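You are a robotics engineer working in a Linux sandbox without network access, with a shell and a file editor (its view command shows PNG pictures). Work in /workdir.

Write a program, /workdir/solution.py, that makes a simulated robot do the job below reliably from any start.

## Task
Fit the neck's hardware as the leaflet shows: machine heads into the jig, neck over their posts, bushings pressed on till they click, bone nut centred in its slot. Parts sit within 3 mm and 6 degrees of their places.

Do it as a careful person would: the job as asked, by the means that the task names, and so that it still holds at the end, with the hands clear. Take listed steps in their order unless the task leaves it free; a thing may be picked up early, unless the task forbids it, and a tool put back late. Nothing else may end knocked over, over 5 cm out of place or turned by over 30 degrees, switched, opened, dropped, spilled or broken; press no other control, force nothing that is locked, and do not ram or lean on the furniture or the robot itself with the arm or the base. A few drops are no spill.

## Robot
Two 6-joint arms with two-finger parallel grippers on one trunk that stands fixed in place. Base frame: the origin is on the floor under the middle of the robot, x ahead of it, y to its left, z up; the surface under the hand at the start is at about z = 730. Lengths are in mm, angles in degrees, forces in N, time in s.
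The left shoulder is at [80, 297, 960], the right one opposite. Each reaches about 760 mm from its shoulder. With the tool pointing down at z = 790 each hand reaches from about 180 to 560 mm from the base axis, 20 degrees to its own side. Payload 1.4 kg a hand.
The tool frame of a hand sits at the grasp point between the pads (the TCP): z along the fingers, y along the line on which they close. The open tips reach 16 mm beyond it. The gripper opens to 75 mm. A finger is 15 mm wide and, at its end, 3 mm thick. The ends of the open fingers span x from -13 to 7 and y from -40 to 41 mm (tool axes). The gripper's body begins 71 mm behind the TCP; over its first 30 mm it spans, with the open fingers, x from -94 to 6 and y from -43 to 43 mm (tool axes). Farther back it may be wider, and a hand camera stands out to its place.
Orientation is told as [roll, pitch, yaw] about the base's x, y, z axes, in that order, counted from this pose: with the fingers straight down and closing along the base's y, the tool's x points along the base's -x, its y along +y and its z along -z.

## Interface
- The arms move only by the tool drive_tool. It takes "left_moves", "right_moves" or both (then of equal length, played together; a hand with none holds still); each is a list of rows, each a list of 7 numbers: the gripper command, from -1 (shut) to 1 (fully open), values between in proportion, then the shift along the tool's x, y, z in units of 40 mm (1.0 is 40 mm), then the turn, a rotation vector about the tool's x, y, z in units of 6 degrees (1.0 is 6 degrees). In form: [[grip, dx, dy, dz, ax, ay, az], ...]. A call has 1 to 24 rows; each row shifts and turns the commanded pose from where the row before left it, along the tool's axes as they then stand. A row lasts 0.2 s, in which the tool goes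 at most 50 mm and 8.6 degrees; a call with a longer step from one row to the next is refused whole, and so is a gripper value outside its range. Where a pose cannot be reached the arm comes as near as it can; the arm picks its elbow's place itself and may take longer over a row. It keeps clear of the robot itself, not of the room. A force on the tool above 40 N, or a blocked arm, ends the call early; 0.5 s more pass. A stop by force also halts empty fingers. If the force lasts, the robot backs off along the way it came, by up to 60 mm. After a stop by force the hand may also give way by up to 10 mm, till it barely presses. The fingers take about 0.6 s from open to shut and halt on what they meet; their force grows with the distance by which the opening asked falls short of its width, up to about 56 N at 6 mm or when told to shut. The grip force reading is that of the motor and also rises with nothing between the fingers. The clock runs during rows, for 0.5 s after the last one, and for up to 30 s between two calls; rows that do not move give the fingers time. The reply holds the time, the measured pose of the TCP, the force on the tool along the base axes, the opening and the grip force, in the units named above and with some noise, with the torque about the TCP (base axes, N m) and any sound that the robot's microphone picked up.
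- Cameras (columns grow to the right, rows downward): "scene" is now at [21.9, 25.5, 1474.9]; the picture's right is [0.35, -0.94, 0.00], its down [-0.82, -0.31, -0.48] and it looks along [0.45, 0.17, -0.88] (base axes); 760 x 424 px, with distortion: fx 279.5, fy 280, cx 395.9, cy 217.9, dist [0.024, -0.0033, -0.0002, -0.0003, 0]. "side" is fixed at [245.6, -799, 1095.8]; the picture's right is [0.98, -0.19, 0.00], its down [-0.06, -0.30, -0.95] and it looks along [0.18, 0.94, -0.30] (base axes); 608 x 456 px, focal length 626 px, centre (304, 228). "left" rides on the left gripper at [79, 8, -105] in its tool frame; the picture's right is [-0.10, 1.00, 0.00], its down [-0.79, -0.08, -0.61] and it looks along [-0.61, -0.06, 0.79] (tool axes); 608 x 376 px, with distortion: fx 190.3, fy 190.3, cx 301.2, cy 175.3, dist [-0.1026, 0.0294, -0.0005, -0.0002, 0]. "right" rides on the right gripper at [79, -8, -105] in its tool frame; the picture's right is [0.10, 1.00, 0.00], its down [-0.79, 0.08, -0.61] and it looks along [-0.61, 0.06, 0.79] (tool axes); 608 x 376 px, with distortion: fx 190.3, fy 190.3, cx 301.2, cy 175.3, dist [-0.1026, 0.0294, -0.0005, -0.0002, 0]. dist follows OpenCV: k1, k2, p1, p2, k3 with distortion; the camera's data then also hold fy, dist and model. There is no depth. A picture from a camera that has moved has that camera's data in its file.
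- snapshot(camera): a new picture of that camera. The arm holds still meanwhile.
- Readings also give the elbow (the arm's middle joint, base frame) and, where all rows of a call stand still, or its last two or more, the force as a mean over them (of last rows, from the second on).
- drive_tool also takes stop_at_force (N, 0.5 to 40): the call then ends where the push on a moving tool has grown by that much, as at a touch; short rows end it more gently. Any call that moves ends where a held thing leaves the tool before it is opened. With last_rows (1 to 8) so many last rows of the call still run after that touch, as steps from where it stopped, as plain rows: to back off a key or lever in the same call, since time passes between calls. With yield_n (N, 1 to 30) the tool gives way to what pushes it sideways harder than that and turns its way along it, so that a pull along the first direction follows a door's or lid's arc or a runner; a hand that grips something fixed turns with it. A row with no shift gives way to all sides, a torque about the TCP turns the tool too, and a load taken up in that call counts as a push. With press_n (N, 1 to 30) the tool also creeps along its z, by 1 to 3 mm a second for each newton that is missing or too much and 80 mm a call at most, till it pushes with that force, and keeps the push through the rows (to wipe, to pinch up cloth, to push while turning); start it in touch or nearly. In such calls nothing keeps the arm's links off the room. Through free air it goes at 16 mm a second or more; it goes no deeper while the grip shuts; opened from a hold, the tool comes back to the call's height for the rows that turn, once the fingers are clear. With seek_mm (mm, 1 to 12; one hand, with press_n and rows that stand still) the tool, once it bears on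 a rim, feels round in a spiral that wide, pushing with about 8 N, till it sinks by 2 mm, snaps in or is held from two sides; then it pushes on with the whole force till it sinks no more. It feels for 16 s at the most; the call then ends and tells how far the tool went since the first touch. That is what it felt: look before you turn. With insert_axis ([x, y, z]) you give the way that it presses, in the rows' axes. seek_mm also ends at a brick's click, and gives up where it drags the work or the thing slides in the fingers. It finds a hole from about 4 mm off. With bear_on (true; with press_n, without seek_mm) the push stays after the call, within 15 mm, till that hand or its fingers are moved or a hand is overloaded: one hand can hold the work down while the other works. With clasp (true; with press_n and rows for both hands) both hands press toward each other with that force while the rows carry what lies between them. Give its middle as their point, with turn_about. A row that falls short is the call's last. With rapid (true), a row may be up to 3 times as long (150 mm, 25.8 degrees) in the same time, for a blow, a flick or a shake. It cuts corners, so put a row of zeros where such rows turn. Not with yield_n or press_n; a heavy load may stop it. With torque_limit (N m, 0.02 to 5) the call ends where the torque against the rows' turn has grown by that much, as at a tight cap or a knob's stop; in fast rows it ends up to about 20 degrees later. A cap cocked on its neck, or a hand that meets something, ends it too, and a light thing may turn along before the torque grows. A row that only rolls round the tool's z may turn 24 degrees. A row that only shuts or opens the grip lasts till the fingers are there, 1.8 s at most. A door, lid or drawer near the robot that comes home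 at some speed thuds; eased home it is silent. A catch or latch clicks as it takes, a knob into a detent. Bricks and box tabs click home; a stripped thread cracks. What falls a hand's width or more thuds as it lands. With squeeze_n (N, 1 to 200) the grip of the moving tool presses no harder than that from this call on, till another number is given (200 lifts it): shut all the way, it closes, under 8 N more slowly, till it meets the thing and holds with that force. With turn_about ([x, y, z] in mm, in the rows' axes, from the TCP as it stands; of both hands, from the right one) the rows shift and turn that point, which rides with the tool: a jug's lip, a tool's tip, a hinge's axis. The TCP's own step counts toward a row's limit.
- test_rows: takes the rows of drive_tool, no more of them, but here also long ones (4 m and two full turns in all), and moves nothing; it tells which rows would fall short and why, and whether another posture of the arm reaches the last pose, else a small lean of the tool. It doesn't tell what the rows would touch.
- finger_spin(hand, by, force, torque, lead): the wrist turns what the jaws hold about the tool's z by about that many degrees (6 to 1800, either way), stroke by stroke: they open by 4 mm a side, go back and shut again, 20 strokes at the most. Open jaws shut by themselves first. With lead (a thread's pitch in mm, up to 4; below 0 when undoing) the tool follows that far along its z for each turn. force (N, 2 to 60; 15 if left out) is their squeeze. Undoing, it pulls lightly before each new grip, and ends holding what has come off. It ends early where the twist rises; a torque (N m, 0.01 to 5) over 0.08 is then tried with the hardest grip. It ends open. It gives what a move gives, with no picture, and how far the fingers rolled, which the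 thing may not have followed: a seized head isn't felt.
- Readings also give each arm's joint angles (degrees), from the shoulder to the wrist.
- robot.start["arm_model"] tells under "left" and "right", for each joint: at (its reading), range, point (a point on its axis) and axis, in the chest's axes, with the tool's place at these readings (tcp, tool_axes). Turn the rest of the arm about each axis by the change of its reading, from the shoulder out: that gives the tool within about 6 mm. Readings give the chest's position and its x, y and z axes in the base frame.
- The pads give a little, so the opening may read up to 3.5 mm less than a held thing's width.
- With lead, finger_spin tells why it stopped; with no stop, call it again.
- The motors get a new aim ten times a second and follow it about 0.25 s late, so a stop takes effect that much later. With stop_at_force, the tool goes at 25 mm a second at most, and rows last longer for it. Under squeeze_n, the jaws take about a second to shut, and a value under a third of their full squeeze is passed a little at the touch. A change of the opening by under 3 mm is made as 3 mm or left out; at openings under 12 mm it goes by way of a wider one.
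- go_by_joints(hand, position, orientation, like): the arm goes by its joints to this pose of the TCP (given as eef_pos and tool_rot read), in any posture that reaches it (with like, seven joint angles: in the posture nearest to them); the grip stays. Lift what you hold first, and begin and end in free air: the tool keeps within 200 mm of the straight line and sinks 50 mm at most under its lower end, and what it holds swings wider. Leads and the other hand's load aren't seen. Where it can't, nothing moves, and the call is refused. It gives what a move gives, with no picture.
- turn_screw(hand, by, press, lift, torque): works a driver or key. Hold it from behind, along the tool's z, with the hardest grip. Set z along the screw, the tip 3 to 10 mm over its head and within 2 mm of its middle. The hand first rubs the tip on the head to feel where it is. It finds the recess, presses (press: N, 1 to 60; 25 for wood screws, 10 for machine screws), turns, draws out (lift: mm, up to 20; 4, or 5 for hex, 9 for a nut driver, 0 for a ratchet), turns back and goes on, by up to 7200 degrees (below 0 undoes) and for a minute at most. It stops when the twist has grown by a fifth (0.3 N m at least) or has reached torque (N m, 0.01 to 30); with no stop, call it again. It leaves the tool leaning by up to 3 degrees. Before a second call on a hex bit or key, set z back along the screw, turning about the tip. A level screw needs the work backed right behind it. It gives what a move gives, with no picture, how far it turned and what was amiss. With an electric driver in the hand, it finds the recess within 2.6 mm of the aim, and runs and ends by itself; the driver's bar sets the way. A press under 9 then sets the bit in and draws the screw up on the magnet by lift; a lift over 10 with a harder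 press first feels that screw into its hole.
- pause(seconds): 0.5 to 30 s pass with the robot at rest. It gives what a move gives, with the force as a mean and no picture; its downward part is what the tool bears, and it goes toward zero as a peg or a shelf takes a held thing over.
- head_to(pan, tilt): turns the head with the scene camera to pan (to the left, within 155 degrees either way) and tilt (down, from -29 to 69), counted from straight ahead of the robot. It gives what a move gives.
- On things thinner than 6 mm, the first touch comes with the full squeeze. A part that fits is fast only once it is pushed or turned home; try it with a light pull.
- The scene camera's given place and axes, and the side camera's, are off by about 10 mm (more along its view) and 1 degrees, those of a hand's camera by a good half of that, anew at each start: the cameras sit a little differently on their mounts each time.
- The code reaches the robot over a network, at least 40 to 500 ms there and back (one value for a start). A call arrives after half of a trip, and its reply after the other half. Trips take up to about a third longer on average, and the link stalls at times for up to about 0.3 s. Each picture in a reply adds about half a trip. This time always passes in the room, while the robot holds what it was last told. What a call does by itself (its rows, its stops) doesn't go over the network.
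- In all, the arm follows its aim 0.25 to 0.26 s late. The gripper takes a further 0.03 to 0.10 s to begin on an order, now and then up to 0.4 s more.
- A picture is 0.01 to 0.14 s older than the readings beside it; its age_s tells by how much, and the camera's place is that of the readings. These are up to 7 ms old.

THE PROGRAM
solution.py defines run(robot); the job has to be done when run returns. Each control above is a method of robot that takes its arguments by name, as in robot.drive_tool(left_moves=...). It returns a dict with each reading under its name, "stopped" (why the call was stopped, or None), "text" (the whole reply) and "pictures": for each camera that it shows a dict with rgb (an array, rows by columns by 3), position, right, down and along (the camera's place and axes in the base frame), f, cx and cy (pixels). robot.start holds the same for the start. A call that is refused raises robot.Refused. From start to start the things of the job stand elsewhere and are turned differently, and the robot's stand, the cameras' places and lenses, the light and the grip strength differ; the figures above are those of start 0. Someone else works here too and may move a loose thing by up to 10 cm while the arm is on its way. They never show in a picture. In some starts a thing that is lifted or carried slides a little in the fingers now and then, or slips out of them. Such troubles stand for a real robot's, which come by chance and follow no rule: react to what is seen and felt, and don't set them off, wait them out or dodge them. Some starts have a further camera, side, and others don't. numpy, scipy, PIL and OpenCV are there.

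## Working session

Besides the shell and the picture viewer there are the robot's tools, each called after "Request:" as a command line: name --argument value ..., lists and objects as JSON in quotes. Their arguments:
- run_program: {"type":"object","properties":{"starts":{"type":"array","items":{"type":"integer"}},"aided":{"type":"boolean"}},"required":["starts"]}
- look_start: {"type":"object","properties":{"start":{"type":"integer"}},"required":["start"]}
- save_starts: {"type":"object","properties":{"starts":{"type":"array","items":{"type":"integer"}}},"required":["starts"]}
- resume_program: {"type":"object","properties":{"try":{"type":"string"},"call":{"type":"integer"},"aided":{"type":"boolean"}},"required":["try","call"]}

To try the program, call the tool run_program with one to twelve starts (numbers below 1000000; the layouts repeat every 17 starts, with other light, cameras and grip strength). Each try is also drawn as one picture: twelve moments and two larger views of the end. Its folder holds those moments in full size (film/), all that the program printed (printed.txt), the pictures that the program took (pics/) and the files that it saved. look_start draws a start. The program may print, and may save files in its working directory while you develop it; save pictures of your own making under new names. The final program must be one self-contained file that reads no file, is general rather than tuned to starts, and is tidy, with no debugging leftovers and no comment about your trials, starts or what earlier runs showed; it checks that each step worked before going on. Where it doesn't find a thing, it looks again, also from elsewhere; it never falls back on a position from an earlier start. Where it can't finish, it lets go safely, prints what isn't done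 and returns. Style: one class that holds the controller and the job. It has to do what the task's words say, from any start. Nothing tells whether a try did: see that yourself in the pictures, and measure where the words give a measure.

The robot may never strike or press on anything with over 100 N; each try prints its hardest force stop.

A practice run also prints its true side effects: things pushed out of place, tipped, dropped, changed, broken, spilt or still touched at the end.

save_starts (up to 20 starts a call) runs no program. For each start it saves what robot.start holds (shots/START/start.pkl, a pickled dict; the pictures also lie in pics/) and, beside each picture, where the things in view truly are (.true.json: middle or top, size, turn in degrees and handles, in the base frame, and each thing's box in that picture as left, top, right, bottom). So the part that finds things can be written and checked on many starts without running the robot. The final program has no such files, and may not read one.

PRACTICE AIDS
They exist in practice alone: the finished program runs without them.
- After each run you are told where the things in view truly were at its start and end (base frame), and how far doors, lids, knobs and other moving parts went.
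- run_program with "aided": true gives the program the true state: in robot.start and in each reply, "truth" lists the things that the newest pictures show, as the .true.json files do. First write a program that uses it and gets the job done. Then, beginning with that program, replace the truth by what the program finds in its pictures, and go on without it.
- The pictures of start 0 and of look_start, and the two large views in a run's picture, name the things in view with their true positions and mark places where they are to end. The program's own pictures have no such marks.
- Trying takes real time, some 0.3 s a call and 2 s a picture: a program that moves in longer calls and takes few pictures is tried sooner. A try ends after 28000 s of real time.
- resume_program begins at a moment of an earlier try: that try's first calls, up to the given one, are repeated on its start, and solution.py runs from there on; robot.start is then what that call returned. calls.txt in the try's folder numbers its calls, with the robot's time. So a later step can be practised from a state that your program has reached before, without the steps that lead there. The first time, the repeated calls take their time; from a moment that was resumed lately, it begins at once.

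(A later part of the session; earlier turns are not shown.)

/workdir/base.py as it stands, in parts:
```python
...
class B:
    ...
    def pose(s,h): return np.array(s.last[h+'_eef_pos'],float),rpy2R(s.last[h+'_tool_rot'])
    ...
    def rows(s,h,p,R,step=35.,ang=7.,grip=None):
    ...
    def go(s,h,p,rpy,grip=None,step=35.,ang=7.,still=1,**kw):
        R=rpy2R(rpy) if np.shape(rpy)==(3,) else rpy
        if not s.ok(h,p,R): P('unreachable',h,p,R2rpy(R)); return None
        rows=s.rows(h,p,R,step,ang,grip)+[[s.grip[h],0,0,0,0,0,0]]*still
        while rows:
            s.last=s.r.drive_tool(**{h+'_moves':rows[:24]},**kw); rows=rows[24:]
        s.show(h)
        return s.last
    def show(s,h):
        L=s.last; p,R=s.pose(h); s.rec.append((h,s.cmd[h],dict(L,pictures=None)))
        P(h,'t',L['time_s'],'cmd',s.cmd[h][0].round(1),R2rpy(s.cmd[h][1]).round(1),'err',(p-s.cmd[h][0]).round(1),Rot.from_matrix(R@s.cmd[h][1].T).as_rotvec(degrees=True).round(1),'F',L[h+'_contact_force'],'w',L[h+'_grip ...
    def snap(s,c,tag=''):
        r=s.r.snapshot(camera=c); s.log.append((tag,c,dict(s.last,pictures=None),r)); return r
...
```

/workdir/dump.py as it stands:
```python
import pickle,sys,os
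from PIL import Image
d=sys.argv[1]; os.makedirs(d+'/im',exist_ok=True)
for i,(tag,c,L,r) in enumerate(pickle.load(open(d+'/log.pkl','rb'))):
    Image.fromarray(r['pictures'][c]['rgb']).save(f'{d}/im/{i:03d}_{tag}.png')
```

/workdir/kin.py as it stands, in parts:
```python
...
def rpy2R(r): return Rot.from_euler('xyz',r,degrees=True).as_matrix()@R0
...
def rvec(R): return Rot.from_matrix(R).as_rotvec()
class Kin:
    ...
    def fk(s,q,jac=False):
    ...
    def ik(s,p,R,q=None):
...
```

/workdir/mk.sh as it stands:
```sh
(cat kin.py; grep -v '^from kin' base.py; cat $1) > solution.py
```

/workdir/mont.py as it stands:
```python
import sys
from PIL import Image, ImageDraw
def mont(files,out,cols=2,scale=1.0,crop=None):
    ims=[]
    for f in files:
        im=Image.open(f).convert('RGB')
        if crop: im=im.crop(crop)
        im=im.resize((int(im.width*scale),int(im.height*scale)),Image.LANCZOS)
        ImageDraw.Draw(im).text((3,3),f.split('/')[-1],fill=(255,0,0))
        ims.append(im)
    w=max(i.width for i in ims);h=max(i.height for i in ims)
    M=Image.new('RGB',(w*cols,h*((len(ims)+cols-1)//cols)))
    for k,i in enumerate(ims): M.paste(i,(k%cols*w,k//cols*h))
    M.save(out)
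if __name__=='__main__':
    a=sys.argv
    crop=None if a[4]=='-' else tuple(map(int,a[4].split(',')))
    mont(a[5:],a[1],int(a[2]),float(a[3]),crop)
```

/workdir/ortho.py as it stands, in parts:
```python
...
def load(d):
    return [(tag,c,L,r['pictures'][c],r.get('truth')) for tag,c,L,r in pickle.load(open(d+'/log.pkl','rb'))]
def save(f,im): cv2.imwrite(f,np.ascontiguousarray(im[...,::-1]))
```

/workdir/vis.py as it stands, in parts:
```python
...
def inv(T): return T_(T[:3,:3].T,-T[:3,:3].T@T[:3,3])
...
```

```bash
cd /workdir && python -c "import matplotlib" ; cat > plot.py <<'EOF'
import cv2,numpy as np
def plot(series,out,w=520,h=300,cols=3):
    ims=[]
    for title,ss in series:
        im=np.full((h,w,3),255,'u1');X=np.concatenate([np.asarray(s[0],float) for s in ss]);Y=np.concatenate([np.asarray(s[1],float) for s in ss])
        x0,x1,y0,y1=X.min(),X.max()+1e-9,Y.min(),Y.max()+1e-9
        f=lambda x,y:(int(40+(x-x0)/(x1-x0)*(w-50)),int(h-20-(y-y0)/(y1-y0)*(h-40)))
        for y in np.linspace(y0,y1,6): cv2.line(im,f(x0,y),f(x1,y),(230,230,230));cv2.putText(im,'%.2f'%y,(0,f(x0,y)[1]),0,.35,(0,0,0))
        for x in np.linspace(x0,x1,6): cv2.putText(im,'%.1f'%x,(f(x,y0)[0]-10,h-5),0,.35,(0,0,0))
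        for s,c in zip(ss,[(255,0,0),(0,0,255),(0,160,0),(0,0,0),(200,0,200),(0,160,200)]*5):
            P=[f(x,y) for x,y in zip(s[0],s[1])]
            if len(s)<3:
                for a,b in zip(P,P[1:]): cv2.line(im,a,b,c,1,cv2.LINE_AA)
            for a in P: cv2.circle(im,a,2,c,-1)
        cv2.putText(im,title,(50,12),0,.45,(0,0,0));ims.append(im)
    while len(ims)%cols: ims.append(ims[0]*0)
    cv2.imwrite(out,np.vstack([np.hstack(ims[i:i+cols]) for i in range(0,len(ims),cols)]))
EOF
cat > t5.py <<'EOF'
import pickle,numpy as np
from plot import plot
np.set_printoptions(suppress=True,linewidth=200,precision=2,formatter={'float':lambda x:'%6.2f'%x})
S=[]
for s in(0,5):
    rec=pickle.load(open(f'runs/007_start{s}/rec.pkl','rb'))
    tag=np.array([r[0] for r in rec]);C=np.degrees([r[1] for r in rec]);Q=np.degrees([r[2] for r in rec])
    for j in range(6): S.append((f's{s} j{j}',[(C[tag==t,j]-C[0,j],Q[tag==t,j]-C[0,j]) for t in('ramp','ramp3')]))
    for t in('rep','slow','dith'): print(t);print((Q-C)[tag==t])
plot(S,'v/a.png')
EOF
python t5.py
```

```text
rep
[[  0.42   2.02  -0.69   0.83   0.90   1.00]
 [ -0.40  -1.80   1.61  -1.44  -1.58  -1.23]
 [ -0.21  -1.84   1.64  -0.94  -1.05  -0.64]
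 [  0.19   2.03  -0.61   1.22   1.51   1.17]
 [ -0.23  -1.90   1.90  -1.52  -1.50  -1.25]
 [ -0.12  -1.88   1.71  -0.86  -0.97  -0.65]
 [  0.16   1.86  -0.42   1.21   1.56   1.33]
 [ -0.23  -1.97   1.48  -1.33  -1.49  -1.36]
 [ -0.11  -1.77   1.44  -0.70  -0.97  -0.92]
 [  0.00   1.99  -0.76   1.29   1.29   1.09]
 [ -0.15  -1.72   0.90  -1.20  -1.47  -1.39]
 [ -0.09  -1.45   0.87  -0.66  -1.00  -0.82]]
slow
[[  0.41   2.10  -0.96   0.92   0.88   0.89]
 [ -0.58  -1.71   1.75  -1.09  -1.09  -0.71]
 [ -0.57  -1.71   1.75  -1.06  -0.96  -0.60]
 [  0.43   2.01  -0.81   0.87   0.98   0.91]
 [ -0.64  -1.87   1.85  -1.36  -1.23  -0.97]
 [ -0.61  -1.84   1.80  -1.32  -1.12  -0.94]
 [  0.41   1.90  -0.53   0.71   0.94   0.79]
 [ -0.64  -1.62   1.47  -0.82  -1.29  -0.95]
 [ -0.61  -1.63   1.50  -0.83  -1.18  -0.91]
 [  0.56   2.11  -0.86   1.05   1.13   0.84]
 [ -0.67  -1.66   1.41  -0.91  -1.17  -0.70]
 [ -0.64  -1.58   1.28  -0.65  -1.06  -0.56]]
dith
[[ -0.06   0.32   0.21   0.11   0.05  -0.07]
 [  0.11   0.29   0.35  -0.07   0.14   0.02]
 [ -0.17   0.18   0.51   0.03  -0.11  -0.16]
 [ -0.14   0.32   0.29  -0.04   0.05  -0.05]
 [ -0.01   0.08   0.45  -0.11  -0.01  -0.01]
 [ -0.10   0.12   0.44   0.09   0.06  -0.03]
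 [ -0.06   0.17   0.31   0.02   0.06   0.02]
 [ -0.18  -0.26   0.16   0.15  -0.12  -0.21]
 [ -0.06   0.18   0.03   0.32   0.04  -0.09]
 [  0.13   0.14   0.09   0.28   0.13  -0.01]]
rep
[[  0.52   2.17  -1.01   1.08   0.69   0.72]
 [ -0.26  -1.77   2.33  -2.13  -1.14  -1.38]
 [ -0.08  -1.76   2.21  -1.64  -0.73  -0.62]
 [  0.01   2.07  -1.12   1.33   1.05   0.89]
 [ -0.26  -1.83   2.43  -1.98  -1.27  -1.37]
 [ -0.16  -1.75   1.65  -0.89  -0.75  -0.87]
 [ -0.06   1.57  -0.45   1.68   1.13   1.04]
 [ -0.60  -1.90   1.37  -1.60  -1.54  -1.63]
 [ -0.44  -1.52   1.17  -0.76  -0.83  -1.14]
 [ -0.31   1.55   0.01   1.42   0.93   0.81]
 [ -0.58  -1.86   1.16  -1.72  -1.45  -1.54]
 [ -0.47  -1.64   1.20  -1.00  -0.96  -1.10]]
slow
[[  0.42   1.86  -0.88   1.24   0.56   0.61]
 [ -0.51  -1.58   1.72  -1.28  -1.05  -0.64]
 [ -0.49  -1.47   1.45  -0.90  -0.95  -0.52]
 [  0.41   2.27  -0.99   1.05   0.58   0.71]
 [ -0.58  -1.62   1.85  -1.55  -0.91  -0.91]
 [ -0.59  -1.58   1.78  -1.32  -0.88  -0.72]
 [  0.37   1.69  -0.74   1.18   0.59   0.67]
 [ -0.56  -1.51   1.45  -1.25  -0.81  -0.89]
 [ -0.56  -1.27   0.96  -0.68  -0.75  -0.87]
 [  0.43   2.08  -1.02   1.39   0.80   0.83]
 [ -0.51  -1.46   1.31  -0.95  -0.75  -0.92]
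 [ -0.48  -1.38   1.30  -0.79  -0.64  -0.79]]
dith
[[ -0.07   0.36   0.21  -0.22   0.12   0.00]
 [ -0.16   0.28   0.40   0.14  -0.15  -0.14]
 [ -0.06   0.36   0.09  -0.02   0.01   0.03]
 [  0.07  -0.00   0.41  -0.05   0.01   0.05]
 [ -0.12   0.24   0.04   0.13   0.05  -0.11]
 [ -0.02   0.33  -0.01   0.12  -0.02  -0.07]
 [ -0.13   0.24   0.11   0.12  -0.09  -0.14]
 [  0.00   0.04   0.60  -0.15   0.09  -0.02]
 [ -0.00   0.12   0.20   0.09  -0.06  -0.14]
 [ -0.11   0.32   0.41   0.15  -0.17  -0.12]]Traceback (most recent call last):
  File "<string>", line 1, in <module>
    import matplotlib
ModuleNotFoundError: No module named 'matplotlib'
```

View /workdir/v/a.png

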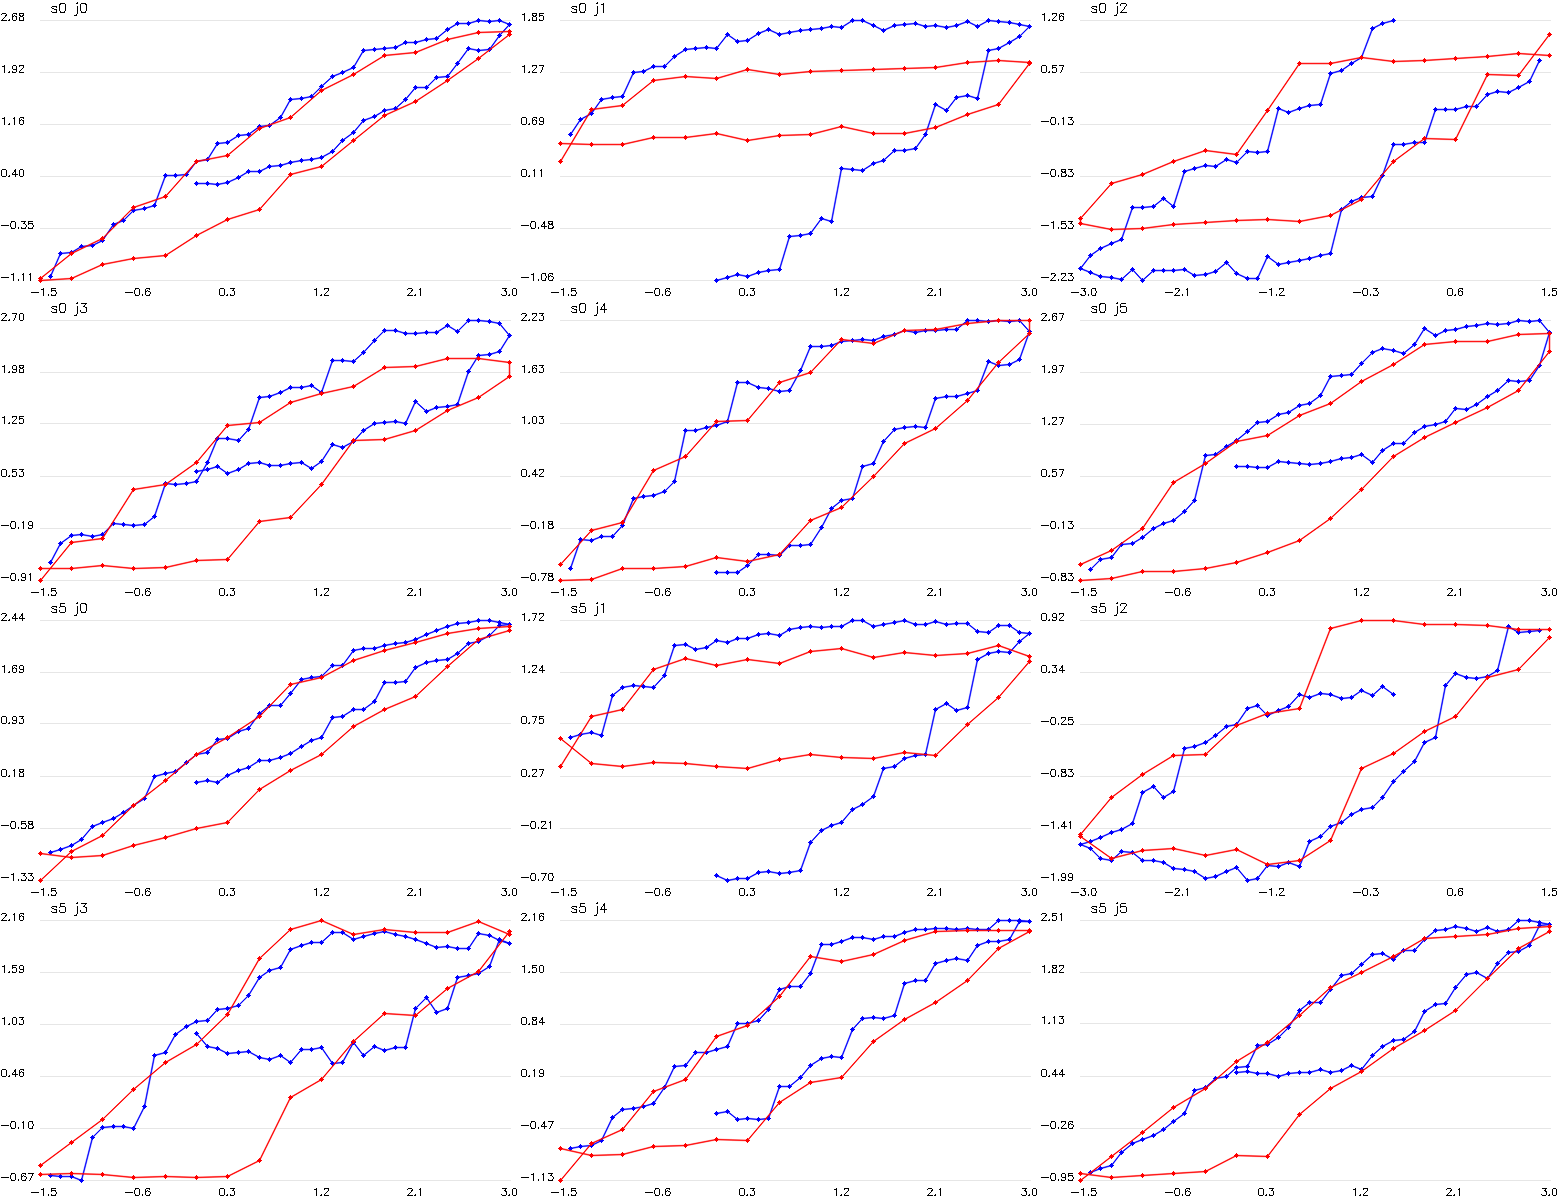

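```bash
cd /workdir && cat > t6.py <<'EOF'
from vis import *
from ortho import load
import pickle
from scipy.optimize import least_squares
np.set_printoptions(suppress=True,linewidth=220,precision=2,formatter={'float':lambda x:'%6.2f'%x})
D=load('runs/005_start0');PT=pickle.load(open('poses2.pkl','rb'));fpar,MT=pickle.load(open('finger.pkl','rb'))
st=pickle.load(open('shots/0/start.pkl','rb'));rec=pickle.load(open('runs/005_start0/rec.pkl','rb'))
cm={(r[0],r[2]['time_s']):r[1] for r in rec}
for h in('right','left'):
    K=Kin(st,h);rows=[]
    for k,T in PT.items():
        tag,c,L,pic,tr=D[k]
        if c!=h: continue
        q=K.ik(np.array(L[h+'_eef_pos']),rpy2R(L[h+'_tool_rot']),np.radians(np.array(L[h+'_joint angles'])[[0,1,3,4,5,6]]))[0]
        W=inv(T)@MT[0,h];qt=K.ik(W[:3,3],W[:3,:3],q)[0];qc=K.ik(*cm[h,L['time_s']],q)[0]
        print(k,tag.ljust(6),np.degrees(q).round(0).astype(int),'dq',np.degrees(qt-q),'lag',np.degrees(q-qc),'dp',W[:3,3]-L[h+'_eef_pos'])
EOF
python t6.py
```

```text
0 jig    [26 44 70 54 95 26] dq [ -0.31   1.07  -1.82   2.42  -0.02   0.62] lag [  0.24  -1.23   1.22   0.79  -0.93   0.81] dp [ -1.70  -3.01  -0.52]
1 jig    [24 53 64 50 96 24] dq [ -0.29   1.18  -2.14   2.55   0.03   0.74] lag [  0.17  -1.24   1.39   0.80  -0.59   0.65] dp [ -1.26  -2.86  -0.49]
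2 jig    [ 25  46  83  26 102  23] dq [ -0.71   0.83  -1.00   1.63  -0.09   0.49] lag [ -0.49   1.67  -0.64   0.95  -1.05   0.60] dp [ -0.39  -6.41  -3.74]
3 jig    [ 27  43  92  13 105  23] dq [ -0.70   0.70  -0.51   1.21  -0.24   0.31] lag [ -0.32   2.01  -0.97   1.35  -0.97   0.87] dp [ -1.01  -6.41  -5.24]
4 jig    [ 26  50  68  46  85 -22] dq [ -0.69   1.08  -1.84   2.70   0.28   0.41] lag [ -0.07  -1.92   1.84  -1.54   1.08   1.26] dp [ -1.15  -7.70  -1.26]
5 jig    [ 26  49  77  36  77 -31] dq [ -0.44   1.13  -1.50   2.31   0.14   0.39] lag [  0.28   2.04  -1.01   1.10   1.20   0.79] dp [ -2.06  -5.34  -3.75]
6 jig    [ 25  49  72  43 109  51] dq [ -0.22   1.07  -1.86   2.25   0.17   0.61] lag [  0.36  -1.65   1.52  -1.07  -1.04  -0.89] dp [ -0.60  -2.65  -1.32]
7 jig    [ 29  52  65  57  82 -59] dq [ -0.91   1.34  -2.28   2.79   0.22   0.32] lag [ -0.31  -1.64   1.37  -0.82   1.11   1.23] dp [  0.56  -8.89  -0.79]
8 head   [17 46 82 54 89 15] dq [ -0.15   0.96  -1.60   1.88   0.14   1.07] lag [  0.52   2.01  -0.77   0.53  -0.69  -0.99] dp [ -0.49  -0.83   0.48]
9 head   [ 20  23 119  16  97  18] dq [ -0.64   0.75  -0.92   1.41  -0.01   0.56] lag [ -0.50   1.37  -0.70   1.24  -1.32  -1.02] dp [ -0.16  -4.03  -1.82]
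10 head   [ 27   8 143  -1 104  22] dq [ -1.00   0.64  -0.36   0.53  -0.14   0.08] lag [ -0.40   0.90  -0.63   1.52  -1.30  -0.80] dp [  0.85  -5.12  -2.44]
11 head   [ 21  17 126  15  69 -44] dq [ -0.65   0.64  -1.06   2.52  -0.06   0.00] lag [  0.26  -1.22   1.34  -1.12   1.09   0.94] dp [ -2.71  -5.09  -1.47]
12 head   [ 21  21 119  28 117  66] dq [ -0.23   0.63  -0.89   1.72   0.14   0.90] lag [  0.38  -1.01   0.95  -0.94  -1.25  -1.69] dp [ -1.53  -2.28  -0.82]
13 head   [28 51 67 61 91 29] dq [ -0.75   1.33  -2.49   2.91   0.52   0.52] lag [ -0.41  -2.09   2.16  -1.32   0.82   0.89] dp [  1.52  -7.02   1.06]
14 head   [ 35  33 103  25 103  31] dq [ -0.96   0.46  -0.39   1.09  -0.09   0.01] lag [ -0.31   1.80  -0.87   1.44  -1.21  -0.85] dp [  0.86  -7.52  -2.23]
15 head   [ 44  20 126   9 112  37] dq [ -1.05   0.42   0.09   0.46   0.09  -0.28] lag [ -0.27   1.20  -0.62   1.21  -1.75  -1.21] dp [  1.60  -8.28  -3.44]
16 head   [ 37  25 114  14  75 -29] dq [ -0.69   0.57  -0.64   2.43   0.37  -0.09] lag [  0.42  -1.45   1.30  -0.85   0.90   0.90] dp [ -1.80  -8.86  -3.85]
17 head   [ 36  32 102  43 119  83] dq [ -0.47   0.73  -0.88   1.63   0.39   0.54] lag [  0.54  -1.53   1.54  -1.24  -1.02  -1.61] dp [  0.11  -5.21  -1.12]
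18 head   [ 15  28 108  43  91  16] dq [ -0.22   0.66  -1.31   1.88   0.22   0.61] lag [  0.22  -0.94   0.87  -0.50   0.89   1.12] dp [ -0.42  -1.57   1.83]
19 head   [ 19   9 137  12  97  17] dq [ -0.68   0.58  -0.36   0.91  -0.11   0.30] lag [ -0.89   1.20  -1.09   1.46  -1.40  -1.06] dp [ -1.63  -3.72  -2.16]
20 head   [ 26  -4 153   3 102  21] dq [ -1.04   0.84  -0.31  -0.12   0.18   0.33] lag [ -3.65   5.18  -5.62   4.08  -4.18  -3.64] dp [  2.29  -4.32  -1.85]
21 head   [ 19   8 138  16  67 -46] dq [ -0.76   0.58  -0.91   2.28  -0.03   0.01] lag [ -1.65   3.92  -4.98   3.50  -0.38  -0.69] dp [ -2.63  -4.79  -0.70]
22 head   [ 19  12 132  25 116  64] dq [ -0.24   0.97  -1.13   1.59   0.07   0.86] lag [ -1.47   3.20  -4.32   1.60  -2.17  -3.46] dp [ -0.35  -1.33  -0.97]
23 stock  [30 32 98 51 90 31] dq [ -0.93   0.75  -1.25   2.09   0.43   0.32] lag [ -2.29   3.63  -5.95   3.68  -0.25  -1.30] dp [  1.36  -6.85   1.25]
24 stock  [ 37  18 122  23 102  34] dq [ -1.00   0.54  -0.34   1.03   0.25   0.02] lag [ -3.47   5.03  -5.87   4.05  -3.86  -3.09] dp [  1.03  -7.43  -2.13]
25 stock  [ 38  11 133  12  74 -27] dq [ -1.35   0.56  -0.33   1.89   0.15  -0.35] lag [ -3.57   4.86  -5.90   3.96  -1.88  -1.47] dp [  0.15 -10.24  -3.47]
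26 stock  [ 47  28 106  47  87 -32] dq [ -1.16   0.69  -0.60   1.78   0.84   0.33] lag [ -3.41   1.87  -3.83   2.73  -2.94  -2.56] dp [  2.42 -10.11  -0.16]
27 stock  [41 42 81 58 88 39] dq [ -0.52   0.84  -1.21   1.96   0.62   0.66] lag [ -1.70   2.98  -5.57   3.49  -2.39  -3.60] dp [  1.24  -5.48  -0.31]
28 stock  [ 47  30 104  32 105  44] dq [ -0.95   0.56  -0.02   1.03   0.50  -0.00] lag [ -3.12   4.94  -6.06   4.24  -3.87  -3.13] dp [  1.72  -9.83  -3.86]
29 stock  [ 49  23 118  14  79 -16] dq [ -1.28   0.55  -0.05   1.89   0.28  -0.37] lag [ -3.60   4.12  -5.23   4.24  -2.09  -0.90] dp [  1.73 -12.63  -5.37]
30 stock  [ 55  41  83  56  87 -24] dq [ -1.07   0.72  -0.39   1.53   0.81   0.33] lag [ -2.95   1.69  -4.18   3.15  -2.99  -1.89] dp [  4.04 -10.33  -1.86]
31 stock  [ 18   2 143  23  59 -61] dq [ -1.14   0.95  -0.95   2.16  -0.28  -0.45] lag [ -1.95   6.15  -6.67   5.01   0.52  -1.02] dp [ -1.82  -5.03  -0.90]
33 bush   [19 35 95 45 91 18] dq [  0.15   1.44  -2.57   3.09   1.85  -1.35] lag [ -0.31  -1.32   1.64  -0.53  -0.96  -0.91] dp [  0.71   5.43   1.21]
34 bush   [ 26  15 132   2 103  21] dq [ -0.11   1.42  -1.43   1.83   1.59  -1.92] lag [ -0.65   1.35  -0.85   1.39  -1.33  -0.66] dp [  1.11   6.79  -3.65]
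35 bush   [ 21  16 127  16  68 -45] dq [  0.10   1.46  -1.95   3.13   1.57  -1.94] lag [  0.25  -0.91   1.17  -1.07   0.76   0.78] dp [  0.11   5.24  -3.46]
36 nut    [  6  31 102  42  90   5] dq [  0.75   1.24  -2.30   3.04   1.57  -1.02] lag [  0.32  -1.35   1.52  -1.14  -0.82  -1.08] dp [ -1.36   0.84   1.85]
37 nut    [  7   9 140  -2  94   6] dq [  0.40   1.45  -1.45   1.78   1.55  -1.35] lag [ -0.46   1.19  -0.77   1.49  -0.95  -0.66] dp [ -0.20   3.25  -3.74]
38 nut    [  3  14 129  24  64 -63] dq [  0.65   1.42  -1.91   2.82   1.69  -1.24] lag [  0.42  -0.82   1.06  -0.95   1.21   1.21] dp [ -1.25   1.82  -2.24]
39 cradle [-14  66  37  71  88 -15] dq [  1.04   1.55  -4.13   3.37   1.32  -0.70] lag [  0.35  -1.85   2.05  -1.35  -0.71  -0.81] dp [  0.42  -4.68   5.22]
40 cradle [-18  36 101  12  81 -15] dq [  1.23   1.31  -1.82   2.35   1.69  -0.71] lag [  0.49   1.92  -1.09   1.89   1.20  -0.23] dp [  0.24  -4.81  -4.70]
41 cradle [-20  44  80  55  61 -89] dq [  1.05   1.97  -3.55   3.83   1.59  -0.71] lag [  0.06  -1.45   1.36  -1.02   0.91   0.85] dp [  0.28  -3.55  -0.91]
42 heel   [-22  21 119  37  87 -24] dq [  1.57   1.20  -1.81   2.73   1.30  -0.17] lag [  0.36   1.43  -0.68   0.55  -0.73  -1.08] dp [ -0.24  -4.41   1.59]
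43 heel   [-32  -1 150   2  73 -27] dq [  2.13   1.12  -0.64   0.95   2.00   0.34] lag [  0.55   0.93  -0.83   1.34   1.26   0.44] dp [  0.04  -5.39  -4.22]
44 heel   [ -34    8  135   43   60 -104] dq [  1.57   1.34  -1.54   1.76   1.09  -0.11] lag [ -0.45  -0.95   1.13  -0.79  -0.45   1.04] dp [  0.84  -3.29  -0.51]
45 neck   [ 20  17 123  34  91  19] dq [  0.02   1.24  -1.88   2.72   1.84  -1.26] lag [ -0.10  -0.91   1.37  -1.19  -0.61  -1.31] dp [  0.26   6.47   1.14]
46 neck   [ 29  -2 152   2 105  24] dq [ -0.31   1.75  -1.03   0.85   1.62  -2.08] lag [ -0.69   1.18  -1.13   1.96  -1.54  -1.12] dp [  2.08   7.46  -3.37]
47 neck   [ 25  -2 149  11  70 -40] dq [  2.14   2.65  -2.27   1.47   2.55   0.24] lag [  0.39  -0.51   1.14  -0.93   0.94   0.96] dp [  1.48  -3.27  -3.91]
48 wide   [  9  17 102  50  91   7] dq [  0.69   1.33  -1.98   2.75   1.61  -1.19] lag [  0.61  -0.99   1.37  -1.06  -0.59  -0.99] dp [ -2.22   1.86   1.01]
```

```bash
cd /workdir && cat > t7.py <<'EOF'
from vis import *
from ortho import load
import pickle
np.set_printoptions(suppress=True,linewidth=220,precision=2,formatter={'float':lambda x:'%6.2f'%x})
D=load('runs/005_start0');PT=pickle.load(open('poses2.pkl','rb'));fpar,MT=pickle.load(open('finger.pkl','rb'))
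st=pickle.load(open('shots/0/start.pkl','rb'))
for h in('right','left'):
    K=Kin(st,h);rows=[]
    for k,T in PT.items():
        tag,c,L,pic,tr=D[k]
        if c!=h or k==47: continue
        p=np.array(L[h+'_eef_pos']);R=rpy2R(L[h+'_tool_rot'])
        q=K.ik(p,R,np.radians(np.array(L[h+'_joint angles'])[[0,1,3,4,5,6]]))[0]
        W=inv(T)@MT[0,h];J=K.fk(q,True)[2];e=np.r_[W[:3,3]-p,rvec(W[:3,:3]@R.T)]
        rad=(p-[60,300 if h=='left' else -300,0])*[1,1,0];r=np.linalg.norm(rad);rad/=r;B=np.array([rad,np.cross([0,0,1],rad),[0,0,1]])
        print(k,tag.ljust(6),np.degrees(q).round(0).astype(int),round(r),round(p[2]),'dp',B@e[:3],'dr',np.degrees(B@e[3:]))
        rows.append((q,J,e,p,R,L))
    def fit(feats,name):
        A=np.vstack([np.hstack([f(*r) for f in feats]) for r in rows]);y=np.concatenate([r[2] for r in rows]);w=np.tile([1,1,1,100,100,100],len(rows))
        x=np.linalg.solve((A*w[:,None]).T@(A*w[:,None])+np.eye(A.shape[1])*1e-2,(A*w[:,None]).T@(y*w));r=(y-A@x).reshape(-1,6);print(name,r[:,:3].std(0),np.degrees(r[:,3:].std(0)),x)
    d=np.pi/180
    off=lambda q,J,*a:J*d
    gain=lambda q,J,*a:J*d*(q-np.radians([0,30,100,30,90,0]))
    grav=lambda q,J,e,p,R,L:(J*d*J[2]/400)[:,1:5]
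    base=lambda q,J,e,p,R,L:np.eye(6)[:,:3]
    tool=lambda q,J,e,p,R,L:np.block([[R,R*0],[R*0,R*d]])
    fit([off,base],'off');fit([off,base,tool],'off+tool');fit([off,base,tool,gain],'gain');fit([off,base,tool,grav],'grav');fit([off,base,tool,grav,gain],'both')
EOF
python t7.py
```

```text
0 jig    [26 44 70 54 95 26] 466 864 dp [ -2.85  -1.95  -0.52] dr [  0.17   1.61  -0.91]
1 jig    [24 53 64 50 96 24] 490 819 dp [ -2.34  -2.08  -0.49] dr [  0.13   1.51  -1.03]
2 jig    [ 25  46  83  26 102  23] 504 803 dp [ -2.92  -5.72  -3.74] dr [  0.25   1.37  -1.12]
3 jig    [ 27  43  92  13 105  23] 509 800 dp [ -3.48  -5.48  -5.24] dr [  0.30   1.34  -0.83]
4 jig    [ 26  50  68  46  85 -22] 491 823 dp [ -4.43  -6.40  -1.26] dr [ -0.17   1.97  -1.15]
5 jig    [ 26  49  77  36  77 -31] 495 802 dp [ -4.31  -3.76  -3.75] dr [  0.05   2.02  -0.84]
6 jig    [ 25  49  72  43 109  51] 502 822 dp [ -1.55  -2.23  -1.32] dr [ -0.06   1.26  -0.83]
7 jig    [ 29  52  65  57  82 -59] 477 822 dp [ -3.57  -8.16  -0.79] dr [ -0.24   1.90  -1.25]
8 head   [17 46 82 54 89 15] 391 805 dp [ -0.73  -0.63   0.48] dr [ -0.14   1.25  -1.22]
9 head   [ 20  23 119  16  97  18] 373 808 dp [ -1.44  -3.77  -1.82] dr [  0.19   1.17  -1.16]
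10 head   [ 27   8 143  -1 104  22] 314 810 dp [ -1.17  -5.05  -2.44] dr [  0.11   0.79  -0.99]
11 head   [ 21  17 126  15  69 -44] 352 817 dp [ -4.68  -3.37  -1.47] dr [  0.25   2.09  -0.63]
12 head   [ 21  21 119  28 117  66] 353 817 dp [ -2.06  -1.82  -0.82] dr [ -0.10   1.05  -1.04]
13 head   [28 51 67 61 91 29] 438 821 dp [ -2.27  -6.82   1.06] dr [ -0.43   1.76  -1.27]
14 head   [ 35  33 103  25 103  31] 418 805 dp [ -3.33  -6.80  -2.23] dr [  0.06   1.16  -0.95]
15 head   [ 44  20 126   9 112  37] 368 808 dp [ -3.85  -7.50  -3.44] dr [ -0.29   1.06  -0.85]
16 head   [ 37  25 114  14  75 -29] 411 819 dp [ -7.06  -5.64  -3.85] dr [ -0.23   2.36  -0.77]
17 head   [ 36  32 102  43 119  83] 392 818 dp [ -2.51  -4.57  -1.12] dr [ -0.49   1.17  -0.96]
18 head   [ 15  28 108  43  91  16] 319 817 dp [ -0.85  -1.38   1.83] dr [ -0.18   1.23  -0.82]
19 head   [ 19   9 137  12  97  17] 302 812 dp [ -2.68  -3.05  -2.16] dr [  0.20   1.10  -0.92]
20 head   [ 26  -4 153   3 102  21] 254 812 dp [  0.57  -4.85  -1.85] dr [ -0.03   0.34  -1.41]
21 head   [ 19   8 138  16  67 -46] 293 814 dp [ -4.44  -3.18  -0.70] dr [  0.28   1.93  -0.76]
22 head   [ 19  12 132  25 116  64] 295 814 dp [ -0.61  -1.23  -0.97] dr [ -0.07   1.05  -1.01]
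23 stock  [30 32 98 51 90 31] 344 832 dp [ -2.73  -6.43   1.25] dr [ -0.32   1.61  -1.24]
24 stock  [ 37  18 122  23 102  34] 340 818 dp [ -3.43  -6.68  -2.13] dr [ -0.26   1.22  -1.09]
25 stock  [ 38  11 133  12  74 -27] 326 822 dp [ -6.80  -7.66  -3.47] dr [ -0.08   2.04  -1.09]
26 stock  [ 47  28 106  47  87 -32] 322 828 dp [ -5.37  -8.90  -0.16] dr [ -0.92   1.86  -1.46]
27 stock  [41 42 81 58 88 39] 398 834 dp [ -3.04  -4.72  -0.31] dr [ -0.49   1.67  -1.16]
28 stock  [ 47  30 104  32 105  44] 397 816 dp [ -5.73  -8.17  -3.86] dr [ -0.53   1.56  -1.06]
29 stock  [ 49  23 118  14  79 -16] 390 819 dp [ -8.86  -9.17  -5.37] dr [ -0.27   2.34  -1.06]
30 stock  [ 55  41  83  56  87 -24] 387 830 dp [ -5.94  -9.37  -1.86] dr [ -0.85   1.86  -1.37]
31 stock  [ 18   2 143  23  59 -61] 254 824 dp [ -4.10  -3.43  -0.90] dr [  0.61   1.85  -0.70]
off [  1.16   1.74   1.13] [  0.26   0.24   0.19] [  0.19  -0.19   1.08   0.95   0.34   1.25   9.14  -1.91   2.05]
off+tool [  1.19   1.39   1.10] [  0.34   0.23   0.19] [  0.09   0.02   0.87   1.07   0.32   0.81   9.71  -1.41   1.98   1.14   0.60  -1.06  -0.04  -0.29   0.34]
gain [  1.02   1.13   1.13] [  0.31   0.20   0.18] [  0.39  -0.37   1.33   0.75   0.30   0.84   9.64  -1.42   0.05   0.70   0.72  -2.04   0.01  -0.05   0.29  -0.60  -0.33  -0.52  -0.34   0.17  -0.03]
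grav [  1.05   1.30   1.24] [  0.31   0.18   0.19] [  0.12  -1.79   1.52   1.32   0.36   0.81  10.38  -1.07  -2.40   0.94   0.59  -1.56  -0.03  -0.05   0.36  -1.07   0.65  -0.76   1.28]
both [  0.91   1.17   1.09] [  0.31   0.19   0.18] [  0.39  -1.12   2.21   0.05   0.33   0.85  10.11  -1.42   2.46   0.09   0.71  -1.87   0.02  -0.17   0.31  -0.99   0.78  -2.45   3.85  -0.52  -1.19  -0.52   0.58  -0.94   0.04]
33 bush   [19 35 95 45 91 18] 378 822 dp [ -1.27   5.33   1.21] dr [  1.88   2.05  -1.37]
34 bush   [ 26  15 132   2 103  21] 358 813 dp [ -1.52   6.71  -3.65] dr [  2.43   2.13  -0.73]
35 bush   [ 21  16 127  16  68 -45] 348 821 dp [ -2.21   4.75  -3.46] dr [  1.91   2.14  -1.26]
36 nut    [  6  31 102  42  90   5] 358 822 dp [ -1.44   0.67   1.85] dr [  1.64   2.01  -1.63]
37 nut    [  7   9 140  -2  94   6] 333 814 dp [ -0.56   3.20  -3.74] dr [  2.06   1.84  -0.73]
38 nut    [  3  14 129  24  64 -63] 317 820 dp [ -1.55   1.58  -2.24] dr [  1.66   2.00  -1.39]
39 cradle [-14  66  37  71  88 -15] 497 826 dp [ -0.80  -4.63   5.22] dr [  1.40   0.75  -1.61]
40 cradle [-18  36 101  12  81 -15] 473 807 dp [ -1.10  -4.69  -4.70] dr [  1.78   1.77  -0.99]
41 cradle [-20  44  80  55  61 -89] 446 824 dp [ -0.60  -3.51  -0.91] dr [  1.42   2.04  -1.66]
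42 heel   [-22  21 119  37  87 -24] 290 816 dp [ -2.02  -3.93   1.59] dr [  1.40   2.04  -1.69]
43 heel   [-32  -1 150   2  73 -27] 276 817 dp [ -2.33  -4.86  -4.22] dr [  1.47   1.65  -0.90]
44 heel   [ -34    8  135   43   60 -104] 237 820 dp [ -0.51  -3.36  -0.51] dr [  0.79   1.68  -1.81]
45 neck   [ 20  17 123  34  91  19] 283 820 dp [ -2.22   6.09   1.14] dr [  1.84   2.19  -1.13]
46 neck   [ 29  -2 152   2 105  24] 270 816 dp [ -1.05   7.68  -3.37] dr [  2.57   1.90  -0.67]
48 wide   [  9  17 102  50  91   7] 342 900 dp [ -2.49   1.49   1.01] dr [  1.78   2.14  -1.60]
off [  0.61   1.07   0.95] [  0.18   0.36   0.17] [  0.77  -0.82   0.54   2.43   1.67  -0.97  10.82   0.08  -1.94]
off+tool [  0.56   0.83   0.80] [  0.23   0.33   0.18] [  0.75  -0.63   0.44   2.63   1.73  -0.39  12.38   0.19  -1.48   0.83  -0.38  -0.64   0.01  -0.50   0.68]
gain [  0.48   0.75   0.69] [  0.22   0.31   0.21] [  0.68  -0.13  -0.14   2.43   1.77  -0.28   9.27   0.20  -0.28   1.58  -0.75  -0.16   0.10  -0.25   0.86  -0.60  -0.41  -0.09  -0.25   0.56  -0.13]
grav [  0.45   0.81   0.80] [  0.18   0.34   0.19] [  0.71  -0.28  -0.19   2.25   1.71  -0.33  12.26   0.30   3.18   1.54  -0.57   2.57   0.03  -0.51   0.77   0.28  -1.49   0.39  -1.79]
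both [  0.40   0.58   0.53] [  0.19   0.30   0.21] [  0.66  -1.21  -0.17   1.93   1.84  -0.22   8.33   0.14  -0.22   2.26  -0.94  -0.29   0.25   0.23   0.94  -1.18  -0.20   0.95  -9.78  -0.62  -0.95   0.08  -0.07   3.39  -0.26]
```

```bash
cd /workdir && cat > e6.py <<'EOF'
def run(robot):
    b=B(robot); h='right'
    def tr(): 
        r=b.snap(h,'x'); P([(t['name'],t['centre'],t['yaw']) for t in r['truth'] if 'jig' in t['name'] or 'board' in t['name']])
    def sync(): b.cmd[h]=b.pose(h)
    b.go(h,[420,-93,830],[0,0,0],grip=-1,still=3);tr()
    b.go(h,[420,-93,775],[0,0,0],still=3)
    for z in range(770,720,-4): b.go(h,[420,-93,z],[0,0,0],still=2)
    tr()
    b.go(h,[420,-93,775],[0,0,0],still=3)
    b.go(h,[420,-93,752],[0,0,0],still=3)
    for x in range(424,480,4): b.go(h,[x,-93,752],[0,0,0],still=2)
    tr()
    b.go(h,[420,-93,755],[0,0,0],still=3)
    b.go(h,[420,-93,830],[0,0,0],still=3);tr()
    b.go(h,[420,-93,790],[0,0,0],still=3)
    P('stop at force')
    b.go(h,[420,-93,730],[0,0,0],still=0,step=5,stop_at_force=8);P(b.last['text'])
    b.last=robot.drive_tool(right_moves=[[-1,0,0,0,0,0,0]]*3);b.show(h)
    b.last=robot.drive_tool(right_moves=[[-1,0,0,0,0,0,0]]*10,press_n=10);b.show(h)
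    b.last=robot.drive_tool(right_moves=[[-1,0,0,0,0,0,0]]*3);b.show(h)
    b.last=robot.drive_tool(right_moves=[[-1,0,0,0,0,0,0]]*10,press_n=25);b.show(h)
    b.last=robot.drive_tool(right_moves=[[-1,0,0,0,0,0,0]]*3);b.show(h)
    b.last=robot.drive_tool(right_moves=[[-1,0,0,-1,0,0,0]]+[[-1,0,0,0,0,0,0]]*3);b.show(h)
    b.last=robot.head_to(pan=17,tilt=38);b.snap('scene','leaf')
    b.save()
EOF
sh mk.sh e6.py
```

```text
(no output)
```

Request:
run_program --starts '[0]' --aided true

```text
start 0: the program ran to its end; ended at 64 s after 47 calls; force stops 0; side effects: neck board is still touched; picture: runs/008_start0/film.png
truly, at the start (base frame, mm): maple guitar neck middle [276.0, 147.0, 765.0], turned -90.0 degrees; treble machine head middle [370.0, 77.0, 757.0], turned -86.0 degrees; treble machine head middle [370.0, 26.0, 757.0], turned -95.0 degrees; treble machine head middle [302.0, -215.0, 757.0], turned -4.0 degrees; bass machine head middle [370.0, -80.0, 757.0], turned -86.0 degrees; bass machine head middle [363.0, -249.0, 750.0], turned 171.0 degrees; bass machine head middle [370.0, -187.0, 757.0], turned -88.0 degrees; bone string nut middle [373.0, 270.0, 752.0], turned -90.0 degrees; brass bushing middle [352.0, 212.0, 752.0], turned 90.0 degrees; brass bushing middle [352.0, 172.0, 752.0], turned 90.0 degrees; brass bushing middle [352.0, 132.0, 752.0], turned 90.0 degrees; brass bushing middle [394.0, 212.0, 752.0], turned 90.0 degrees; brass bushing middle [394.0, 172.0, 752.0], turned 90.0 degrees; brass bushing middle [394.0, 132.0, 752.0], turned 90.0 degrees; green job board middle [394.0, 150.0, 741.0], turned -90.0 degrees; headstock jig middle [490.0, 156.0, 758.0], turned -90.0 degrees
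truly, at the end (base frame, mm): maple guitar neck middle [276.0, 147.0, 765.0], turned -90.0 degrees; treble machine head middle [370.0, 77.0, 757.0], turned -86.0 degrees; treble machine head middle [370.0, 26.0, 757.0], turned -95.0 degrees; treble machine head middle [302.0, -215.0, 757.0], turned -4.0 degrees; bass machine head middle [370.0, -80.0, 757.0], turned -86.0 degrees; bass machine head middle [359.0, -246.0, 748.0], turned 171.0 degrees; bass machine head middle [370.0, -187.0, 757.0], turned -88.0 degrees; bone string nut middle [373.0, 270.0, 752.0], turned -90.0 degrees; brass bushing middle [352.0, 212.0, 752.0], turned 90.0 degrees; brass bushing middle [352.0, 172.0, 752.0], turned 90.0 degrees; brass bushing middle [352.0, 132.0, 752.0], turned 90.0 degrees; brass bushing middle [394.0, 212.0, 752.0], turned 90.0 degrees; brass bushing middle [394.0, 172.0, 752.0], turned 90.0 degrees; brass bushing middle [394.0, 132.0, 752.0], turned 90.0 degrees; green job board middle [394.0, 150.0, 741.0], turned -90.0 degrees; headstock jig middle [494.0, 155.0, 758.0], turned -89.0 degrees
```

```bash
cd /workdir && cut -c1-260 runs/008_start0/log.txt | grep -v '^left\|^chest'; python dump.py runs/008_start0; python mont.py v/a.png 2 1.2 - runs/008_start0/im/*.png
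```

```text
right t 2.3 cmd [420. -93. 830.] [0. 0. 0.] err [-7.2  2.   4.1] [ 0.5  0.5 -0.2] F [-2.9, -1.7, 0.3] w 0.0 42.8 None []
[('green job board', [394.0, 150.0, 741.0], -90.0), ('headstock jig', [490.0, 156.0, 758.0], -90.0)]
right t 4.2 cmd [420. -93. 775.] [0. 0. 0.] err [1.4 6.7 8.6] [ 1.2 -0.8 -0.2] F [0.9, 1.2, 1.3] w 0.0 42.4 None []
right t 5.5 cmd [420. -93. 770.] [0. 0. 0.] err [ 3.7  7.8 12.9] [ 1.5 -1.3 -0.2] F [-1.1, -0.3, 0.4] w 0.0 42.0 None []
right t 6.8 cmd [420. -93. 766.] [0. 0. 0.] err [ 3.8  7.9 13.2] [ 1.5 -1.4 -0.2] F [-0.6, -0.3, 1.4] w 0.0 42.1 None []
right t 8.0 cmd [420. -93. 762.] [0. 0. 0.] err [ 3.9  7.8 13.7] [ 1.5 -1.3 -0.2] F [0.4, 0.2, 1.0] w 0.0 42.1 None []
right t 9.3 cmd [420. -93. 758.] [0. 0. 0.] err [ 4.   7.9 12.9] [ 1.5 -1.3 -0.2] F [0.3, -0.3, 1.6] w 0.0 42.0 None []
right t 10.6 cmd [420. -93. 754.] [0. 0. 0.] err [ 4.1  8.1 13.3] [ 1.5 -1.3 -0.2] F [0.3, 0.3, 0.7] w 0.0 42.1 None []
right t 11.9 cmd [420. -93. 750.] [0. 0. 0.] err [ 4.6  8.2 13.3] [ 1.4 -1.3 -0.2] F [-0.7, -0.3, 1.1] w 0.0 42.3 None []
right t 13.2 cmd [420. -93. 746.] [0. 0. 0.] err [ 4.2  7.5 12.9] [ 1.4 -1.2 -0.2] F [-1.1, -0.1, 1.4] w 0.0 42.2 None []
right t 14.4 cmd [420. -93. 742.] [0. 0. 0.] err [ 4.7  7.7 13.3] [ 1.5 -1.4 -0.2] F [-0.7, -0.1, 0.1] w 0.0 42.4 None []
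right t 15.7 cmd [420. -93. 738.] [0. 0. 0.] err [ 5.   8.2 16.5] [ 1.5 -1.4 -0.2] F [-0.2, 1.4, 5.1] w 0.0 42.3 None []
right t 17.0 cmd [420. -93. 734.] [0. 0. 0.] err [ 5.   8.2 20.2] [ 1.5 -1.4 -0.2] F [-0.9, 0.1, 7.5] w 0.0 42.2 None []
right t 18.3 cmd [420. -93. 730.] [0. 0. 0.] err [ 5.2  8.1 23.9] [ 1.5 -1.4 -0.2] F [-1.3, -0.1, 8.8] w 0.0 42.5 None []
right t 19.6 cmd [420. -93. 726.] [0. 0. 0.] err [ 5.2  8.2 27.6] [ 1.5 -1.4 -0.2] F [-1.6, -1.0, 10.2] w 0.0 41.8 None []
right t 20.9 cmd [420. -93. 722.] [0. 0. 0.] err [ 5.4  8.3 31.5] [ 1.5 -1.4 -0.2] F [-2.6, -0.8, 11.7] w 0.0 42.7 None []
[('green job board', [394.0, 150.0, 741.0], -90.0), ('headstock jig', [490.0, 155.0, 758.0], -90.0)]
right t 22.8 cmd [420. -93. 775.] [0. 0. 0.] err [ -7.9   0.6 -15.8] [-0.1  1.7 -0.3] F [2.0, 0.8, -1.2] w 0.0 42.9 None []
right t 24.3 cmd [420. -93. 752.] [0. 0. 0.] err [-0.4  4.9  4.7] [ 0.9 -0.1 -0.2] F [1.8, 0.9, 1.3] w 0.0 42.7 None []
right t 25.6 cmd [424. -93. 752.] [0. 0. 0.] err [-4.7  4.4  4.5] [ 0.8 -0.  -0.2] F [-2.6, -0.6, 1.5] w 0.0 42.9 None []
right t 26.9 cmd [428. -93. 752.] [0. 0. 0.] err [-2.3  6.   6.5] [ 1.2 -0.7 -0.2] F [-3.6, -1.3, 1.2] w 0.0 42.7 None []
right t 28.1 cmd [432. -93. 752.] [0. 0. 0.] err [-2.8  5.8  7.2] [ 1.1 -0.6 -0.2] F [-3.5, -1.6, 1.6] w 0.0 42.8 None []
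right t 29.4 cmd [436. -93. 752.] [0. 0. 0.] err [-6.1  5.8  7.4] [ 0.8 -0.  -0.1] F [-5.3, -1.0, 1.9] w 0.0 42.6 None []
right t 30.7 cmd [440. -93. 752.] [0. 0. 0.] err [-9.6  5.7  7.4] [ 0.5  0.6 -0. ] F [-5.3, -0.7, 1.1] w 0.0 42.3 None []
right t 32.0 cmd [444. -93. 752.] [0. 0. 0.] err [-13.    5.4   7.6] [0.4 1.2 0.2] F [-5.4, 0.0, 1.3] w 0.0 43.0 None []
right t 33.3 cmd [448. -93. 752.] [0. 0. 0.] err [-16.6   5.3   7.6] [0.2 2.1 0.2] F [-5.9, -0.2, 1.5] w 0.0 42.3 None []
right t 34.6 cmd [452. -93. 752.] [0. 0. 0.] err [-20.7   5.2   7.5] [-0.1  2.9  0.3] F [-7.9, 0.2, 2.5] w 0.0 42.1 None []
right t 35.8 cmd [456. -93. 752.] [0. 0. 0.] err [-24.3   5.    7.6] [-0.2  3.9  0.4] F [-8.1, -1.2, 2.2] w 0.0 43.1 None []
right t 37.1 cmd [460. -93. 752.] [0. 0. 0.] err [-24.8   4.3   9.3] [-0.   4.   0.4] F [-8.1, 0.3, 1.0] w 0.0 42.2 None []
right t 38.4 cmd [464. -93. 752.] [0. 0. 0.] err [-28.6   4.    9.5] [-0.3  4.8  0.5] F [-8.3, -0.5, 2.5] w 0.0 42.4 None []
right t 39.7 cmd [468. -93. 752.] [0. 0. 0.] err [-29.4   3.8  10.6] [-0.4  5.4  0.5] F [-8.7, -0.2, 3.1] w 0.0 42.5 None []
right t 41.0 cmd [472. -93. 752.] [0. 0. 0.] err [-33.1   3.6  10.8] [-0.8  6.1  0.5] F [-8.6, -1.1, 1.4] w 0.0 43.1 None []
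right t 42.2 cmd [476. -93. 752.] [0. 0. 0.] err [-32.    3.4  12.6] [-0.7  6.2  0.5] F [-9.3, -0.4, 3.5] w 0.0 42.6 None []
[('green job board', [394.0, 150.0, 741.0], -90.0), ('headstock jig', [494.0, 155.0, 758.0], -89.0)]
right t 44.2 cmd [420. -93. 755.] [0. 0. 0.] err [ 4.6 -2.4  1. ] [0.5 0.3 0.2] F [3.6, 0.9, 2.9] w 0.0 42.6 None []
right t 46.1 cmd [420. -93. 830.] [0. 0. 0.] err [ -4.5  -4.4 -13.5] [-0.4  1.8  0.3] F [0.5, 0.7, -1.2] w 0.0 42.4 None []
[('green job board', [394.0, 150.0, 741.0], -90.0), ('headstock jig', [494.0, 155.0, 758.0], -89.0)]
right t 48.0 cmd [420. -93. 790.] [0. 0. 0.] err [ 6.9  1.9 14.1] [ 1.2 -1.3  0.3] F [1.1, 0.3, 0.7] w 0.0 42.7 None []
stop at force
right t 51.1 cmd [420. -93. 730.] [0. 0. 0.] err [ 6.4  2.4 24.1] [ 1.  -1.1  0.3] F [-1.0, -1.4, 8.2] w 0.0 42.4 None []
time_s: 51.1
right_eef_pos: [426.4, -90.6, 754.1]
right_tool_rot: [1.0, -1.1, 0.3]
right_contact_force: [-1.0, -1.4, 8.2]
right_wrist_torque: [-0.02, 0.03, 0.01]
right_gripper_width: 0.0
right_grasp_force: 42.4
right_joint angles: [26.9, 53.9, 0.0, 78.4, 46.3, 89.6, 26.6]
right_elbow: [268.1, -194.0, 1116.0]
right joints allow a turn about the tool's z of: [90.0, -150.0]
head pan, tilt: [20.6, 61.2]
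right t 52.4 cmd [420. -93. 730.] [0. 0. 0.] err [ 6.4  2.4 24.1] [ 1.  -1.1  0.3] F [-1.2, -0.5, 9.5] w 0.0 42.4 None []
right t 55.1 cmd [420. -93. 730.] [0. 0. 0.] err [ 6.5  2.2 23.7] [ 1.  -1.   0.3] F [-2.2, -1.5, 11.2] w 0.0 42.4 None []
right t 56.3 cmd [420. -93. 730.] [0. 0. 0.] err [ 6.5  2.2 23.7] [ 1.  -1.   0.3] F [-0.8, -2.1, 10.7] w 0.0 42.2 None []
right t 59.0 cmd [420. -93. 730.] [0. 0. 0.] err [ 6.6  2.7 21.2] [ 0.7 -0.4  0.3] F [-3.1, -3.3, 24.0] w 0.0 42.7 None []
right t 60.3 cmd [420. -93. 730.] [0. 0. 0.] err [ 6.6  2.8 21.2] [ 0.7 -0.4  0.3] F [-3.5, -2.3, 24.0] w 0.0 42.1 None []
right t 61.7 cmd [420. -93. 730.] [0. 0. 0.] err [ 7.   2.4 24.6] [ 0.8 -0.4  0.3] F [1.8, -0.6, 10.3] w 0.0 42.5 None []
```

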